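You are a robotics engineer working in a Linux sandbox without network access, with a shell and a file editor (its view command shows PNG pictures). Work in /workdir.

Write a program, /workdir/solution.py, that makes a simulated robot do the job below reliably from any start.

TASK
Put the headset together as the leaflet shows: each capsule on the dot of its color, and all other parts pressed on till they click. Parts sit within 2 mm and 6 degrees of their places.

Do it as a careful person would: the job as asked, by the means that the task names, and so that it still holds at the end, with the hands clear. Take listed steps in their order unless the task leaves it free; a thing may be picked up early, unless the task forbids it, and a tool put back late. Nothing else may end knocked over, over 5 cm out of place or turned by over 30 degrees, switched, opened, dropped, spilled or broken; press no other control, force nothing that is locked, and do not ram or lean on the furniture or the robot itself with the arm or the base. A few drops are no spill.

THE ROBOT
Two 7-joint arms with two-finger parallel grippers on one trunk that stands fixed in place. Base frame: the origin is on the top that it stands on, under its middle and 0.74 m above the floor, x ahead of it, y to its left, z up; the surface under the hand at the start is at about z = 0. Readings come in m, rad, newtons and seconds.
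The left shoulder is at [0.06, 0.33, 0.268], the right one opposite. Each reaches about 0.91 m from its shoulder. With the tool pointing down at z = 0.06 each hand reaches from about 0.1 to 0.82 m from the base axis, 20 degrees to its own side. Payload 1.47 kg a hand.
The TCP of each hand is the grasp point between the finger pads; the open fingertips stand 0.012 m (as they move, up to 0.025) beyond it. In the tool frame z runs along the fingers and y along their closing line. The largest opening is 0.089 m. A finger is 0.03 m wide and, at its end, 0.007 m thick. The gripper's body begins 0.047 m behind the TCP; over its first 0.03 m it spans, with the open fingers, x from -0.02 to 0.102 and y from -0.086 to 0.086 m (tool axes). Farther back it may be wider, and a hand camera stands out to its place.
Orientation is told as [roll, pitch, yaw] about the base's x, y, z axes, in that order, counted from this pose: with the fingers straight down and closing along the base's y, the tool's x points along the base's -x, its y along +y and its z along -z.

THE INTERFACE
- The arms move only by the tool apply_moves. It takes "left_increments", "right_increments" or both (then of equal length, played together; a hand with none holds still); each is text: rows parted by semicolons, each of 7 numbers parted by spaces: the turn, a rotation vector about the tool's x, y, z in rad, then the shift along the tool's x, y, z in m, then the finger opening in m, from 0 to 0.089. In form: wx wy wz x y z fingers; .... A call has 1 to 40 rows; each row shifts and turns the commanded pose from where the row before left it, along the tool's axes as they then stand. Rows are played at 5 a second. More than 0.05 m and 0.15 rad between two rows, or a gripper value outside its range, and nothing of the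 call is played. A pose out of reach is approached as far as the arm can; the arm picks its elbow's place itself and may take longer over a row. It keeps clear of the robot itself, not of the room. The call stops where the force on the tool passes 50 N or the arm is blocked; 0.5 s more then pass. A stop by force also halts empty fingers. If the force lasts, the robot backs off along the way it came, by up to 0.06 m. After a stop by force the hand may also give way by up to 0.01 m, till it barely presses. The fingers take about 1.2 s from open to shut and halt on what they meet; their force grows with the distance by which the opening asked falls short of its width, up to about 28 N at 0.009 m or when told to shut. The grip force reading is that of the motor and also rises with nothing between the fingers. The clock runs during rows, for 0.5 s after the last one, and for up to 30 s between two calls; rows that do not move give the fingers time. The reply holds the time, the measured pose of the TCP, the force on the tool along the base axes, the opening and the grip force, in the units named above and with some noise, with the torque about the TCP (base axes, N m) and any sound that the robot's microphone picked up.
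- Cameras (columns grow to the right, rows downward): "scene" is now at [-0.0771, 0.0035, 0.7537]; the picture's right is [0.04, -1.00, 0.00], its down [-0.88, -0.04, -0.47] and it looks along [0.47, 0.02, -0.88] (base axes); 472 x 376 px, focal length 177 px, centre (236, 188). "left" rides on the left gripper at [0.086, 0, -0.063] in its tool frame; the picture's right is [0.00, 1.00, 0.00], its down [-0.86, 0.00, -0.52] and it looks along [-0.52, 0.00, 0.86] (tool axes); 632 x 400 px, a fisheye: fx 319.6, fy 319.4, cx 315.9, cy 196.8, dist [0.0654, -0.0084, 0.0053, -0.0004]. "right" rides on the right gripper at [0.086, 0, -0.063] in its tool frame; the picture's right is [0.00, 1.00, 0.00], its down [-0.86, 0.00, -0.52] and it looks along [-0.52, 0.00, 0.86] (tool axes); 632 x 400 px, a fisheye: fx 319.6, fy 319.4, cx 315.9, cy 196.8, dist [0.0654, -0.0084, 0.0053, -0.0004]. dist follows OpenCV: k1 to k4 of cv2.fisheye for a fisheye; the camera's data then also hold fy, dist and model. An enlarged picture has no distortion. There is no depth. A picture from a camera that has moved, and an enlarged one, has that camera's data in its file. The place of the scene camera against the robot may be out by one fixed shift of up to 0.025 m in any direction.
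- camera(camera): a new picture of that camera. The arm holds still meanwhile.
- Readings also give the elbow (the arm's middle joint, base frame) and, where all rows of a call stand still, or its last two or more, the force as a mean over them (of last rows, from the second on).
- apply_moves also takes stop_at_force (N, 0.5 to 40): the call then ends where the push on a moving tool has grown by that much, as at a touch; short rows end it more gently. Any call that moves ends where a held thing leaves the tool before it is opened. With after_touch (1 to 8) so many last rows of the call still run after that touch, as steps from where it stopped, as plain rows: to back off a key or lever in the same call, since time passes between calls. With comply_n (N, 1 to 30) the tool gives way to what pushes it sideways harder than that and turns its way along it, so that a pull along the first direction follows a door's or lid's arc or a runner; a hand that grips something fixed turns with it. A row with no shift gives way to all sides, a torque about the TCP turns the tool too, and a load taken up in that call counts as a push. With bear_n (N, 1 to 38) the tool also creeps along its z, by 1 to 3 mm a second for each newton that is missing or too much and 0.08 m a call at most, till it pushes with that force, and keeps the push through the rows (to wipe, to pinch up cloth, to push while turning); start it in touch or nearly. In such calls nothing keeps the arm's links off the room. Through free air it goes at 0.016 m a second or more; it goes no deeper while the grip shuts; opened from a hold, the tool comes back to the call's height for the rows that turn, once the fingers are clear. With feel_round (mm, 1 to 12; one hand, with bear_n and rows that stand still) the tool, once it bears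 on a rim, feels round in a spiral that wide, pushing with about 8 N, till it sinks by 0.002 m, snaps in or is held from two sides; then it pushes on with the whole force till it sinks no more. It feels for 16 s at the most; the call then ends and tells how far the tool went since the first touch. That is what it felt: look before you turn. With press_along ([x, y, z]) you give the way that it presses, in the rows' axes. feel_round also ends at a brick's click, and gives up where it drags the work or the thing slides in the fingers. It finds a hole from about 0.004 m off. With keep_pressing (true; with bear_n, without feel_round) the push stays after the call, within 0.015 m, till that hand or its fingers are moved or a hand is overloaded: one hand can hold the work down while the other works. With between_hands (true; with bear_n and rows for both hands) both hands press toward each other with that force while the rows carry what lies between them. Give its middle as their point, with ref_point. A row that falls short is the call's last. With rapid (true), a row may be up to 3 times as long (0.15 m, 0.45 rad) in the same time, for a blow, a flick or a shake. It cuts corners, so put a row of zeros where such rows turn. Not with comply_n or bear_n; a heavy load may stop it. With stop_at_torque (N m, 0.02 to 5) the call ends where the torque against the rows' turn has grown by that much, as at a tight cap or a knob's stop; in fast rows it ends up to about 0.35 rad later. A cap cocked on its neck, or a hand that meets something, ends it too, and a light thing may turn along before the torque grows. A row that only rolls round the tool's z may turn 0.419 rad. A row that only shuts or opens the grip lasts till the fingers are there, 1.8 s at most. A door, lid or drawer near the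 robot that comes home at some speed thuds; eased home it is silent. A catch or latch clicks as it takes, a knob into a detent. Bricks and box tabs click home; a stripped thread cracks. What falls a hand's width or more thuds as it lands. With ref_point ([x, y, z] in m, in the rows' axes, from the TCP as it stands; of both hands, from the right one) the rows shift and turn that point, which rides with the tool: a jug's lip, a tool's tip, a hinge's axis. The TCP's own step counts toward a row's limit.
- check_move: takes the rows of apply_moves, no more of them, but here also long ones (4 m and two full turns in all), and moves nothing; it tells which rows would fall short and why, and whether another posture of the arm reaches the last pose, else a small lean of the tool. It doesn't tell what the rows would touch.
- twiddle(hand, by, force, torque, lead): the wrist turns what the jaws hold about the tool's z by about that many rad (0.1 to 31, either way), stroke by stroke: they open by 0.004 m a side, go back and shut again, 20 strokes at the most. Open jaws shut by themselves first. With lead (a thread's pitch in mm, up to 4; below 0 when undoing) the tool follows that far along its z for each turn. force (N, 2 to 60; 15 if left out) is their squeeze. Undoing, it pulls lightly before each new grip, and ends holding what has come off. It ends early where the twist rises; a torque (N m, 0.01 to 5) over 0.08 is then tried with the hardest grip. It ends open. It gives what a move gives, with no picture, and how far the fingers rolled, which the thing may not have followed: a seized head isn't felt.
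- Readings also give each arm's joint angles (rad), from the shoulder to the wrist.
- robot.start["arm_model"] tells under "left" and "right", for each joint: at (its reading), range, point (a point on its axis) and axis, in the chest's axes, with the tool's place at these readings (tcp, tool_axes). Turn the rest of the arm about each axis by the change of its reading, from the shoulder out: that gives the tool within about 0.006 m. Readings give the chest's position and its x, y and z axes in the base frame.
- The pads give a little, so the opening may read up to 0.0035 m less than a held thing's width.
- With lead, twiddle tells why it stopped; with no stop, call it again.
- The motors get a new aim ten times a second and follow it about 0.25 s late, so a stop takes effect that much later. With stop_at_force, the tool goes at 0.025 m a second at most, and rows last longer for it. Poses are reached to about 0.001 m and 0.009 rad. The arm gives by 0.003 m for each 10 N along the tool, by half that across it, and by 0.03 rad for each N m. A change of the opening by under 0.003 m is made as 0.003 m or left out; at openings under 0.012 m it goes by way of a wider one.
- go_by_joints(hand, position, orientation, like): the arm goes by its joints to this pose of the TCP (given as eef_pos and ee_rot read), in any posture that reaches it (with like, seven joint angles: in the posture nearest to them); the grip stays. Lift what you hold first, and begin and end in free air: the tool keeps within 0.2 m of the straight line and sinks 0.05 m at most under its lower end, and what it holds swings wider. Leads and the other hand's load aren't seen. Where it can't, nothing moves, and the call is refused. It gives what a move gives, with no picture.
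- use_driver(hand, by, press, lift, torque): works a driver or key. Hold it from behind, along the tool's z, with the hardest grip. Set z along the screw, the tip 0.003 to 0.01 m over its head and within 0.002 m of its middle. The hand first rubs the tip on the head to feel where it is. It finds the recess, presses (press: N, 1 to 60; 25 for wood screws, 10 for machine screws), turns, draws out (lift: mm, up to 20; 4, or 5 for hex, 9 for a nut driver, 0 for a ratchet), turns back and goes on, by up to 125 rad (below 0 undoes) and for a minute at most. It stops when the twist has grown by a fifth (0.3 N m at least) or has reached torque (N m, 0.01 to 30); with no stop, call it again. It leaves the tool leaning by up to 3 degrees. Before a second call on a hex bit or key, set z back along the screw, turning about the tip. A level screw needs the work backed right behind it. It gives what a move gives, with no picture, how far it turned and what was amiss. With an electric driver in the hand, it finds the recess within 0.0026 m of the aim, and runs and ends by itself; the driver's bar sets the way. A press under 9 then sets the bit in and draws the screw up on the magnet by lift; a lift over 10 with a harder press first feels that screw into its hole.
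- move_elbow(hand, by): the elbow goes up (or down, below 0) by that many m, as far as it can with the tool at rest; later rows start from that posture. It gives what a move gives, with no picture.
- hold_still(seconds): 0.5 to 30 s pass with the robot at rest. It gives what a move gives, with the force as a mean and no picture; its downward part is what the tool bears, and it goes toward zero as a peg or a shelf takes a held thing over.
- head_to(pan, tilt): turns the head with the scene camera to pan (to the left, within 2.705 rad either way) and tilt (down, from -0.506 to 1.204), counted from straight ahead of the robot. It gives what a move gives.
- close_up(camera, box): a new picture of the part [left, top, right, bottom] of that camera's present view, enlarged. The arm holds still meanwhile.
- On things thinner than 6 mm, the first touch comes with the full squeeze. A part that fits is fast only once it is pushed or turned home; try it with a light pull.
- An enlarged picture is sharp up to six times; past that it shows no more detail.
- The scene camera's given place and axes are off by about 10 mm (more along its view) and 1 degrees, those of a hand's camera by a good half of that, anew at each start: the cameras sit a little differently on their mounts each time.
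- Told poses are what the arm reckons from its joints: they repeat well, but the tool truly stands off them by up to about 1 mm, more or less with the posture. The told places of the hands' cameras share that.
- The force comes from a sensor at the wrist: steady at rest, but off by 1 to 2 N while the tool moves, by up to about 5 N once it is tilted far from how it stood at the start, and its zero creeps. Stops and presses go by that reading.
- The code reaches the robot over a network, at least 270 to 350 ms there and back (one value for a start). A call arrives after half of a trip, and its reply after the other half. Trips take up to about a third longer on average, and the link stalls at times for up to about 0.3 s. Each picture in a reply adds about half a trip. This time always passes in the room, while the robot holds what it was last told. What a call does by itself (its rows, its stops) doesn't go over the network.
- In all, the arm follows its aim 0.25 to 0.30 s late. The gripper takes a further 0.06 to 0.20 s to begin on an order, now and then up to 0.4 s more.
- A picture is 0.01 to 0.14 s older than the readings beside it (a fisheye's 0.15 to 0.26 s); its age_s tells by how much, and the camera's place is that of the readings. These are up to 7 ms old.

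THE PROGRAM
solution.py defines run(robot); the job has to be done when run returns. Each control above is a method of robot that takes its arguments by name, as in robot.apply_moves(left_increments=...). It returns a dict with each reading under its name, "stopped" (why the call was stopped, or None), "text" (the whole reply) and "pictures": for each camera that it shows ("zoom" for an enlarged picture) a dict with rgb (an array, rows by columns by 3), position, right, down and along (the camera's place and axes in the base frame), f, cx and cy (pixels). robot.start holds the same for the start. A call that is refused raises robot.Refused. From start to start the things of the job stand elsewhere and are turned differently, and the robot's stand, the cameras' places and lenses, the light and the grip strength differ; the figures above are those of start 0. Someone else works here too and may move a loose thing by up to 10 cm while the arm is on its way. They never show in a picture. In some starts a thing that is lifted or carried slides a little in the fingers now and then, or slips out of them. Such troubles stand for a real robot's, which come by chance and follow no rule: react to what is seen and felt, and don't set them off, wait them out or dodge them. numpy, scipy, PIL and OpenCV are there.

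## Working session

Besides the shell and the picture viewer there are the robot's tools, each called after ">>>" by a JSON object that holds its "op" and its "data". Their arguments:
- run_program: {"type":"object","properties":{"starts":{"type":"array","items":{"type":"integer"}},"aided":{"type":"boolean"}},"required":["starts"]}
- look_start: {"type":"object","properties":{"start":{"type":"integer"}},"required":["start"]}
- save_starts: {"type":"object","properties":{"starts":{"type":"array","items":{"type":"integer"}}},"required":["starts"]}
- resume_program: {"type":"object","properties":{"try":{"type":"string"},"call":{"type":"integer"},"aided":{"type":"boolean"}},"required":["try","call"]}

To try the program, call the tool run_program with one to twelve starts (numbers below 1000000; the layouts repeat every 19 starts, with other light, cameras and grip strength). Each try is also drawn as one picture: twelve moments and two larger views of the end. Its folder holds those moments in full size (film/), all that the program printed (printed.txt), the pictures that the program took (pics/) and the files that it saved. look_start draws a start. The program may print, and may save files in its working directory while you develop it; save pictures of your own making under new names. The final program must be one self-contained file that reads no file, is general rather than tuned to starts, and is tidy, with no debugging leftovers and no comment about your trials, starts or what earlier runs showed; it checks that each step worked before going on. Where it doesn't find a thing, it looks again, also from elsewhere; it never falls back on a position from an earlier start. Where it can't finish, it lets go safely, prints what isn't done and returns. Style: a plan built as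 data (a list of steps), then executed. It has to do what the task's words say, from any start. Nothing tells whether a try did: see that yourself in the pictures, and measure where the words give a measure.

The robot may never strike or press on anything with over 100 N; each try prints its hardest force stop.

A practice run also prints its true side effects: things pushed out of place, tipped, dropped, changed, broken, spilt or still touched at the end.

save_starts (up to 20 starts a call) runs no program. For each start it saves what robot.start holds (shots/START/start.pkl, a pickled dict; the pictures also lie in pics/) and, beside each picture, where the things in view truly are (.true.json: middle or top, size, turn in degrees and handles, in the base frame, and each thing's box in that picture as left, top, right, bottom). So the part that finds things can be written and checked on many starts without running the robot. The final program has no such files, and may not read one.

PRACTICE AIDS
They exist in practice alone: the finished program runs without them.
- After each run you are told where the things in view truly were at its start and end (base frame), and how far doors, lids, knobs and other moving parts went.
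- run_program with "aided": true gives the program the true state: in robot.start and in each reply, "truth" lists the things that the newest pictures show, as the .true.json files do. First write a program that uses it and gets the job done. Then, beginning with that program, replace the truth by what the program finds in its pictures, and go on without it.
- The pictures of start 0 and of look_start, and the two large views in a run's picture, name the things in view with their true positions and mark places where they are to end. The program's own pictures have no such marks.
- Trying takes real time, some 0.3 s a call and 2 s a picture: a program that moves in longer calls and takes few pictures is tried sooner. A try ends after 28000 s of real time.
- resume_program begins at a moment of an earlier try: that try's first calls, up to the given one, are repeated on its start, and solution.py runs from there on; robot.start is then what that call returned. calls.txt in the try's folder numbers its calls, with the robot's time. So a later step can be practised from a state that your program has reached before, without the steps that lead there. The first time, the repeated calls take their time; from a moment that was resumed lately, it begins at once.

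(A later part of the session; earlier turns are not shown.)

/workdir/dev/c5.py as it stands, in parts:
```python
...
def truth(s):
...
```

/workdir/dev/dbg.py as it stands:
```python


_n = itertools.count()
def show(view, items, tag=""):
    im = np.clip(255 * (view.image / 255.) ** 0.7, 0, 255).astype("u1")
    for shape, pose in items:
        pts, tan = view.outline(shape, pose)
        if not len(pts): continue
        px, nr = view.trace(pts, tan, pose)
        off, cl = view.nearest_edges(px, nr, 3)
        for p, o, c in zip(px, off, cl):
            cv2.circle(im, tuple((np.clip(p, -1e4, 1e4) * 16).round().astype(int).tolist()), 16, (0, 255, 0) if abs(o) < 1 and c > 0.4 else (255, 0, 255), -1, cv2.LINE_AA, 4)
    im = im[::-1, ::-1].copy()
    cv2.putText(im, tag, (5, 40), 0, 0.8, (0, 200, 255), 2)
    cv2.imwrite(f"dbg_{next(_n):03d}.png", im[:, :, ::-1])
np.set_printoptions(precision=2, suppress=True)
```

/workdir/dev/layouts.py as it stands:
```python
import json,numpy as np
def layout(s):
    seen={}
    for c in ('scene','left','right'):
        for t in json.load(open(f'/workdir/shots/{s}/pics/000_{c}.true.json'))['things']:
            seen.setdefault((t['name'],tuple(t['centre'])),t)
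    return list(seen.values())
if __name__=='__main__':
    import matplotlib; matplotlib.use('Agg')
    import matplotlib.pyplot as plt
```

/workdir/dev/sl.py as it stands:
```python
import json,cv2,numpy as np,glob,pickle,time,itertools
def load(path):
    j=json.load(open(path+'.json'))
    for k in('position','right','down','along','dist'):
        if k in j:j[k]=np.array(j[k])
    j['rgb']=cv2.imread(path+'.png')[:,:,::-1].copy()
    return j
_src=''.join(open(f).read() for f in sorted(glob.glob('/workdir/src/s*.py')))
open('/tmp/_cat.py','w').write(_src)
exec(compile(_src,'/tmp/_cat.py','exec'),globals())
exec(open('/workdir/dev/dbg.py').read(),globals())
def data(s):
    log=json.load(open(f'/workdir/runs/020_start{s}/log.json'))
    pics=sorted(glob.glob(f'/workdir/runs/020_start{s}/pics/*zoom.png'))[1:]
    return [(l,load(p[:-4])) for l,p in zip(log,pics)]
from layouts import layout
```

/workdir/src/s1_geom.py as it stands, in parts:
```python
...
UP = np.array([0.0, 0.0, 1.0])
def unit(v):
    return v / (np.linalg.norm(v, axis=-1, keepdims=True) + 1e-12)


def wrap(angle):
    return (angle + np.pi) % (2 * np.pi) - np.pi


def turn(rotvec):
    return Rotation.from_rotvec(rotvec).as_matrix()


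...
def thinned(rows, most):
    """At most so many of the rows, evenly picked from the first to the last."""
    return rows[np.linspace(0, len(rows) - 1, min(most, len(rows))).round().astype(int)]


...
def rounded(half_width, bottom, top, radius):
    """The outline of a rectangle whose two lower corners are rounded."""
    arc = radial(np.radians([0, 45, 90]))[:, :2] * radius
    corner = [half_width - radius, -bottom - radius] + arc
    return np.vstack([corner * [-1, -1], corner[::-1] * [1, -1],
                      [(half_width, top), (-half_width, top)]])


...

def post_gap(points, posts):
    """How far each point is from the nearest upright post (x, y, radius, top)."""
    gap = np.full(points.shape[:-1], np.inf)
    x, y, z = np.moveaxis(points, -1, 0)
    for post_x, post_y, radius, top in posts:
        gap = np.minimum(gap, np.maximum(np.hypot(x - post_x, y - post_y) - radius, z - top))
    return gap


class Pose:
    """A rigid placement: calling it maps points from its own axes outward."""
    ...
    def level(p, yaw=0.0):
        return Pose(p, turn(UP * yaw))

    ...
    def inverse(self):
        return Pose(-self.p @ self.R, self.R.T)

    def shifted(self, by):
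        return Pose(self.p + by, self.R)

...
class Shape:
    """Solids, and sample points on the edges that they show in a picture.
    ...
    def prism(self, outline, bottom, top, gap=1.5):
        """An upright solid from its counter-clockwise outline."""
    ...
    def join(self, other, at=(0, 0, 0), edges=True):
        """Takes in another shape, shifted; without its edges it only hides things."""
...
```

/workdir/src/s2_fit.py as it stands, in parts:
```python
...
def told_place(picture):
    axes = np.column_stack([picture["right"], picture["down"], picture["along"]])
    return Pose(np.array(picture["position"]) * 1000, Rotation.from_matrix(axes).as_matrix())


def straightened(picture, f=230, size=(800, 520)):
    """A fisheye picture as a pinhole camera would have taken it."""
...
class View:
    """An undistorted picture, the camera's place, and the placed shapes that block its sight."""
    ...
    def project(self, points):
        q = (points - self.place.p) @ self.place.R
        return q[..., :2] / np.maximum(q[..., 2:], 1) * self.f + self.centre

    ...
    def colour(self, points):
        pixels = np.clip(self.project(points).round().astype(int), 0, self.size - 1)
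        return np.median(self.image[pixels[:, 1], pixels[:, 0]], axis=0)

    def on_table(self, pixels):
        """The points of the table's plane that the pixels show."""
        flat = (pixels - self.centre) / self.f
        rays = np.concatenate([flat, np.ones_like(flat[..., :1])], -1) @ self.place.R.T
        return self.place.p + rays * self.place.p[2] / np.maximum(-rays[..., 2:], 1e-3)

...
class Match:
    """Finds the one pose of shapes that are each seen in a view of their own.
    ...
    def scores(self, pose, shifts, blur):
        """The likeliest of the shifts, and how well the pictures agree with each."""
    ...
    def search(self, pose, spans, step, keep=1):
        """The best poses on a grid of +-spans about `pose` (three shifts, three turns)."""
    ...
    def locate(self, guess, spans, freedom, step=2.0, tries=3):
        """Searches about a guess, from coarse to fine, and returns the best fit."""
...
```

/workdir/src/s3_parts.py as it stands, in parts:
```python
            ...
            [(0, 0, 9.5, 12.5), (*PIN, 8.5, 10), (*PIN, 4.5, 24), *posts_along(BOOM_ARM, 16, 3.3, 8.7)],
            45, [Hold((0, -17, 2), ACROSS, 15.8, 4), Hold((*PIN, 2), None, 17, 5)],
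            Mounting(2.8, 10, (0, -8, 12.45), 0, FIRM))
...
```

```bash
cd /workdir/src; sed -i 's/ACROSS, 15.8, 4), Hold((\*PIN, 2), None, 17, 5)/ACROSS, 15.8, 0), Hold((*PIN, 2), None, 17, 0)/' s3_parts.py
cat > s4_hand.py <<'E'
# ----------------------------------------------------------------------------
# A hand. Its pose is level when the fingers point down: z up, x away from its camera.
# ----------------------------------------------------------------------------

TOOL_AXES = np.diag([-1.0, 1.0, -1.0])
WIDEST = 89.0
SIDEWAYS = Pose(R=turn([np.pi / 2, 0, 0]))
# Pad, plate and rib of a finger: half width, height over the tip, corner radius, depth from, to.
FINGER = [(14.57, 1.14, 2.59, 0, 1.93), (15.85, 0, 3.47, 1.93, 6.96), (7.85, 9.2, 3.36, 6.96, 13.9)]


class Setback(Exception):
    """Something did not go as planned."""


def fingertips(opening):
    """How far below the grasp point the fingertips are at this opening."""
    return float(np.interp(opening, [0, 16, 28, 47, 57, 70, 89],
                           [24.4, 25.4, 25.1, 23.3, 21.7, 18.8, 12.3]))


def fingers_shape(opening, length, margin=0.0):
    """Both fingers, to be placed by SIDEWAYS; only the outline of their ends counts as edges."""
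    shape, tip = Shape(), -fingertips(opening)
    for side, (half, bottom, radius, near, far) in itertools.product((-1, 1), FINGER):
        shape.prism(rounded(half + margin, tip + bottom - margin, tip + length, radius),
                    *sorted(side * (opening / 2 + np.array([near - margin, far + margin]))), 1.0)
    shape.edges = shape.edges[shape.edges[:, 1] < tip + 28]
    shape.edges[:, 12] = 0
    return shape


def hand_points(opening):
    """Points that fill out the fingers, their links, the gripper's body and the wrist."""
    tip, half = -fingertips(opening), opening / 2
    blocks = [((-16, -8, 0, 8, 16), (half, half + 7), (tip + 1, tip + 10, tip + 36)),
              ((-8, 0, 8), (half + 14,), (tip + 9, tip + 36)),
              ((-16, 16), (half + 35,), (tip + 45,)),
              ((-102, -60, -20, 20), (0, 43, 86), (47, 77)),
              ((-110, -30, 55), (0, 65), (120, 200, 280))]
    points = np.array([p for block in blocks for p in itertools.product(*block)], float)
    return np.vstack([points, points * [1, -1, 1]])


def ball(centre, radius):
    return centre + radius * np.vstack([np.eye(3), -np.eye(3)])


class Hand:
    def __init__(self, robot, side):
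        self.robot, self.side, self.reply = robot, side, robot.start
        self.asked = self.opening
        self.lens = robot.start["pictures"][side]
        self.camera = self.pose.inverse() * told_place(self.lens)
        model = robot.start["arm_model"][side]
        self.base = np.array([*model["point"][0][:2], 0]) * 1000
        self.wrist_sense = np.sign(model["axis"][6][2])
        self.clicks = 0
        self.load = None

    def reading(self, name):
        return np.array(self.reply[f"{self.side}_{name}"], float)

    @property
    def pose(self):
        return Pose(self.reading("eef_pos") * 1000,
                    Rotation.from_euler("xyz", self.reading("ee_rot")).as_matrix())

    @property
    def opening(self):
        return float(self.reading("width")) * 1000

    def bearing(self, point):
        return math.atan2(point[1] - self.base[1], point[0] - self.base[0])

    def twist(self, pose):
        """How far the wrist is wound; at 0, its middle, the camera faces the arm's base."""
        return wrap(pose.yaw - self.bearing(pose.p) - np.pi)

    def reach(self, pose):
        """How far out from the arm's base the wrist stands."""
        return math.hypot(*(pose(UP * 270) - self.base)[:2])

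    def strain(self, pose):
        """How awkward a pose is for the arm: 0 at its easiest, infinite beyond its range."""
        reach, twist = self.reach(pose), self.twist(pose)
        if not 174 < reach < 780 or abs(twist) > 2.85:
            return np.inf
        return (max(0, 250 - reach) / 45) ** 2 + (max(0, reach - 520) / 120) ** 2 + (twist / 2.2) ** 2

    def route(self, goals, stride=40):
        """Row poses through the goals, turning the way that keeps the wrist within its range."""
        at, poses = self.pose, []
        joint = self.reading("joint angles")[6] * self.wrist_sense
        wound = joint + wrap(self.twist(at) - joint)
        for goal in goals:
            swing = wrap(self.bearing(goal.p) - self.bearing(at.p))
            spin = wrap(goal.yaw - at.yaw)
            if abs(wound + spin - swing) > max(np.pi, abs(wound) + 0.2):
                spin = self.twist(goal) - wound + swing
            wound += spin - swing
            lean, new_lean = (Rotation.from_matrix(turn(-UP * pose.yaw) @ pose.R).as_rotvec()
                              for pose in (at, goal))
            count = math.ceil(max(1, np.linalg.norm(goal.p - at.p) / stride,
                                  math.hypot(spin, np.linalg.norm(new_lean - lean)) / 0.135))
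            for share in np.arange(1, count + 1) / count:
                poses.append(Pose(at.p + share * (goal.p - at.p), turn(UP * (at.yaw + share * spin))
                                  @ turn(lean + share * (new_lean - lean))))
            at = goal
        return poses

    def rows(self, poses, at, opening):
        rows = []
        for pose in poses:
            step = at.inverse() * pose
            numbers = [*TOOL_AXES @ Rotation.from_matrix(step.R).as_rotvec(),
                       *TOOL_AXES @ step.p / 1000, opening / 1000]
            rows.append(" ".join(f"{n:.6f}" for n in numbers))
            at = pose
        return {f"{self.side}_increments": "; ".join(rows)}

    def can_follow(self, goals):
        poses = thinned(np.array(self.route(goals)), 40)
        try:
            reply = self.robot.check_move(**self.rows(poses, self.pose, self.asked))
        except self.robot.Refused:
            return False
        return "every row is in reach" in reply["text"]

    def play(self, poses, **options):
        """Plays the rows, and tells why they were stopped, if they were."""
        at = self.pose
        for i in range(0, len(poses), 40):
            self.reply = self.robot.apply_moves(**self.rows(poses[i:i + 40], at, self.asked), **options)
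            self.clicks += any(word in str(self.reply.get("heard")) for word in ("snap", "click"))
            if self.reply["stopped"]:
                return self.reply["stopped"]
            at = poses[i:i + 40][-1]
        return None

    def move(self, *goals, opening=None, stride=40):
        """Moves through free air and comes to rest."""
        self.asked = self.asked if opening is None else min(opening, WIDEST)
        for _ in range(4):
            stopped = self.play(self.route(goals, stride) + [goals[-1]] * 2)
            if not stopped and np.linalg.norm(self.pose.p - goals[-1].p) < 4:
                return
            if stopped and "left the tool" not in stopped:
                break
            goals = goals[self.leg(goals):]
        raise Setback(f"the {self.side} hand fell short ({stopped})")

    def leg(self, goals):
        """The goal that the hand is on its way to."""
        here = self.pose.p
        for i, (a, b) in enumerate(zip(goals, goals[1:])):
            if segment_gap(here, a.p, b.p) < 5:
                return i + 1
        return 0

    def grip(self, opening):
        self.asked = min(opening, WIDEST)
        for _ in range(3):
            if not self.play([self.pose]):
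                return

    def feel(self, goal, force, stride=1.5):
        """Goes slowly to the goal, and tells whether a touch of this force ended the way."""
        for _ in range(3):
            stopped = self.play(self.route([goal], stride), stop_at_force=force)
            if "left the tool" not in str(stopped):
                break
        return bool(stopped)

    def line_up(self, goal):
        """Comes down onto the goal until it stands right on its plumb line."""
        for _ in range(5):
            self.move(goal.shifted(UP * 9), goal, stride=5)
            if math.hypot(*(self.pose.p - goal.p)[:2]) < 0.35:
                return

    def picture(self, box):
        zoom = self.robot.close_up(camera=self.side, box=[int(v) for v in box])["pictures"]["zoom"]
        blockers = [(fingers_shape(self.opening, 70, 0.8), self.pose * SIDEWAYS)]
        return View(zoom, self.pose * self.camera, blockers)

    def look(self, points):
        """A close-up of the points."""
        q = (self.pose * self.camera).inverse()(points)
        angle = np.arctan2(np.hypot(q[:, 0], q[:, 1]), q[:, 2])
        angle *= 1 + sum(k * angle ** (2 * i + 2) for i, k in enumerate(self.lens["dist"]))
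        pixels = unit(q[:, :2]) * angle[:, None] * self.lens["f"] + [self.lens["cx"], self.lens["cy"]]
        size = np.array(self.lens["rgb"].shape[1::-1])
        half = np.clip(np.ptp(pixels, axis=0).max() / 2, 55, size[1] / 2)
        middle = np.clip((pixels.min(0) + pixels.max(0)) / 2, half, size - half)
        return self.picture([*(middle - half), *(middle + half)])

    def calibrate(self):
        """Finds the camera's true place on the hand from the outline of the fingers."""
        fits = []
        for opening in (40, 60, 25):
            self.grip(opening)
            self.grip(opening)
            view = self.look(self.pose(list(itertools.product(
                (-18, 18), (-opening / 2 - 22, opening / 2 + 22), (-34, 12)))))
            view.place, view.blockers = self.camera, []
            match = Match((view, fingers_shape(self.opening, 36)), axes=self.camera.R)
            fits.append(match.locate(SIDEWAYS, [20, 20, 28, 0, 0, 0],
                                     [10, 10, 15, 0.012, 0.012, 0.012], step=2.5))
            if fits[-1].quality > 0.7:
                break
        best = max(fits, key=lambda fit: fit.quality)
        if best.quality < 0.45:
            raise Setback(f"the {self.side} camera does not show its fingers")
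        self.camera = SIDEWAYS * best.pose.inverse() * self.camera


E
python3 - <<'E'
s=open('s1_geom.py').read()
s=s.replace('''def post_gap(''','''def segment_gap(points, a, b):
    """How far the points are from the stretch between a and b."""
    share = np.clip((points - a) @ (b - a) / ((b - a) @ (b - a) + 1e-9), 0, 1)
    return np.linalg.norm(points - a - np.multiply.outer(share, b - a), axis=-1)


def post_gap(''')
open('s1_geom.py','w').write(s)
E
cat > s5_room.py <<'E'
# ----------------------------------------------------------------------------
# What stands in the way: the walls, the leaflet on its stand, and the robot's own columns
# ----------------------------------------------------------------------------

LEAFLET_SLOPE = math.radians(60)
MAP_CELL, MAP_HALF = 10.0, 1500.0


def leaflet_shape():
    """The sheet's border and the lines between its panels, from the middle of its foot."""
    sheet, shape = Pose(R=turn([LEAFLET_SLOPE, 0, 0])), Shape()
    lines = [[(x, 0, 0), (x, 306 if abs(x) > 200 else 277, 0)] for x in (-210, -101, 0, 101, 210)]
    lines += [[(-210, y, 0), (210, y, 0)] for y in (9, 143, 277, 306)]
    for line in lines:
        shape.line(*sheet(line), sheet.R[:, 2], sheet.R[:, 2], gap=8)
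    return shape


def find_leaflet(head_view, hand_views):
    shape = leaflet_shape()
    rough = Match(*((view, shape) for view in (head_view, *hand_views)), lever=200)
    fine = Match(*((view, shape) for view in hand_views), lever=200)
    fits = [fine.locate(pose, [16, 16, 0, 0, 0, 0.08], [10, 10, 0, 0, 0, 0.05], step=5, tries=1)
            for pose in rough.search(Pose.level([470, 0, 0], -np.pi / 2),
                                     [340, 560, 0, 0, 0, 1.4], 16, keep=12)]
    return max(fits, key=lambda fit: fit.quality * math.sqrt(fit.count / 700)
               + 0.5 * rough.scores(fit.pose, np.zeros((1, 3)), 8)[1][0]).pose


def map_walls(view):
    """A map of the distance to the walls, which show as large areas of strong colour."""
    def distance_to(mask):
        return cv2.distanceTransform((~mask).astype(np.uint8), cv2.DIST_L2, 5) * MAP_CELL

    low, high = view.image.min(2), view.image.max(2)
    painted = cv2.morphologyEx(((low < 0.3 * high) & (high > 30)).astype(np.uint8),
                               cv2.MORPH_OPEN, np.ones((11, 11), np.uint8))
    ticks = np.arange(-MAP_HALF, MAP_HALF, MAP_CELL)
    cells = np.dstack([*np.meshgrid(ticks, ticks, indexing="ij"), np.zeros((len(ticks),) * 2)])
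    wall = cv2.remap(painted, view.project(cells).astype(np.float32), None, cv2.INTER_NEAREST) > 0
    # Walls are straight: what a large disc can't enter is a stretch hidden by an arm or the leaflet.
    wall = distance_to(distance_to(wall) > 380) > 380
    _, regions = cv2.connectedComponents((~wall).astype(np.uint8))
    return distance_to(wall | (regions != np.bincount(
        regions[~wall & (np.hypot(cells[..., 0] - 200, cells[..., 1]) < 300)], minlength=1).argmax()))


class Room:
    def __init__(self, head_picture, hands, hand_views):
        head_view = View(head_picture, told_place(head_picture))
        self.leaflet = find_leaflet(head_view, hand_views)
        self.walls = map_walls(head_view)
        self.columns = [(0, 0, 52, 800), *((*hand.base[:2], radius, top) for hand in hands
                                           for radius, top in ((64, 12), (48, 200), (75, 330)))]

    def wall_gap(self, points):
        cells = np.clip(((points[..., :2] + MAP_HALF) / MAP_CELL).round().astype(int),
                        0, len(self.walls) - 1)
        return self.walls[cells[..., 0], cells[..., 1]] - 45

    def leaflet_gap(self, points):
        x, y, z = np.moveaxis(self.leaflet.inverse()(points), -1, 0)
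        in_front = z * math.cos(LEAFLET_SLOPE) - y * math.sin(LEAFLET_SLOPE)
        return np.max([abs(x) - 210, in_front, y - 195, z - 267], axis=0) - 6

    def column_gap(self, points):
        return post_gap(points, self.columns)

    def sight_gap(self, points):
        return np.minimum(self.leaflet_gap(points), self.column_gap(points))


E
cd ../dev; cat > c7.py <<'E'
from sl import *
class FR:
    def __init__(s,n): s.start=pickle.load(open(f'/workdir/shots/{n}/start.pkl','rb'))
def setup(n):
    r=FR(n); H=[Hand(r,c) for c in('left','right')];V=[]
    for h in H:
        p=straightened(h.lens); f=Match((View(p,h.camera),fingers_shape(88.9,36)),axes=h.camera.R).locate(SIDEWAYS,[18,18,26,0,0,0],[10,10,15,.012,.012,.012],step=2.5)
        h.camera=SIDEWAYS*f.pose.inverse()*h.camera; V.append(View(p,h.pose*h.camera))
    return r,H,Room(r.start['pictures']['scene'],H,V)
if __name__=='__main__':
  from c5 import truth
  ims=[];rooms={}
  for n in [*range(21),31,38]:
    t=time.time(); r,H,room=setup(n); rooms[n]=(room.leaflet.p,room.leaflet.R,room.walls,[(h.camera.p,h.camera.R) for h in H])
    T=truth(n); L=[p for k,p in T if 'leaf' in k][0]
    print(n,(L.inverse()*room.leaflet).p,round(time.time()-t,1),'min wall gap of things',int(min(room.wall_gap(p.p) for k,p in T)),[int(room.wall_gap(h.base)) for h in H])
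    v=View(r.start['pictures']['scene'],told_place(r.start['pictures']['scene']))
    px=np.dstack(np.meshgrid(np.arange(472),np.arange(376))); g=v.on_table(px)
    im=v.image.astype('u1'); w=room.wall_gap(g); im[(w<0)&(w>-44)]=(255,0,0); im[(w<-44)&(px.sum(2)%4==0)]=(255,0,255)
    ims.append(im)
  ims+= [ims[0]*0]
  cv2.imwrite('/tmp/a.png',cv2.resize(np.vstack([np.hstack(ims[i:i+6]) for i in range(0,24,6)])[:,:,::-1],None,fx=.66,fy=.66,interpolation=cv2.INTER_AREA))
  pickle.dump(rooms,open('rooms.pkl','wb'))
E
python3 c7.py
```

```text
0 [ 2.01 -2.07 -0.  ] 4.2 min wall gap of things 214 [118, 718]
1 [-2.29 -4.99 -0.  ] 3.9 min wall gap of things 208 [446, 192]
2 [ 0.43 -2.52  0.  ] 4.0 min wall gap of things 333 [214, 655]
3 [-0.13  1.06 -0.  ] 4.2 min wall gap of things 296 [132, 692]
4 [ 2.9  -4.89 -0.  ] 4.2 min wall gap of things 282 [208, 625]
5 [-0.23 -1.33 -0.  ] 4.0 min wall gap of things 286 [92, 674]
6 [ 4.52 -0.09 -0.  ] 3.4 min wall gap of things 276 [164, 706]
7 [ 0.06 -3.88 -0.  ] 3.0 min wall gap of things 282 [146, 738]
8 [-0.93 -2.14 -0.  ] 3.1 min wall gap of things 258 [266, 558]
9 [ 2.98 -1.81  0.  ] 2.8 min wall gap of things 226 [196, 650]
10 [-2.37 -2.06 -0.  ] 3.4 min wall gap of things 245 [230, 596]
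11 [-0.57 -4.41 -0.  ] 2.9 min wall gap of things 294 [210, 706]
12 [-3.31 -3.02 -0.  ] 2.7 min wall gap of things 298 [730, 276]
13 [ 2.02  1.46 -0.  ] 3.1 min wall gap of things 250 [128, 710]
14 [-0.37  5.19 -0.  ] 2.9 min wall gap of things 186 [176, 712]
15 [ 0.88 -0.52 -0.  ] 3.1 min wall gap of things 252 [182, 735]
16 [-0.27  2.19 -0.  ] 3.7 min wall gap of things 318 [102, 732]
17 [-3.66  3.53  0.  ] 4.1 min wall gap of things 248 [174, 751]
18 [ 3.92  0.68 -0.  ] 4.0 min wall gap of things 224 [96, 700]
19 [ 2.37 -0.23 -0.  ] 4.2 min wall gap of things 238 [152, 726]
20 [ -9.85 -11.77   0.  ] 4.0 min wall gap of things 238 [676, 196]
31 [ 2.15 -0.52 -0.  ] 3.9 min wall gap of things 314 [766, 276]
38 [ 1.51 -2.89  0.  ] 4.0 min wall gap of things 270 [130, 754]
```

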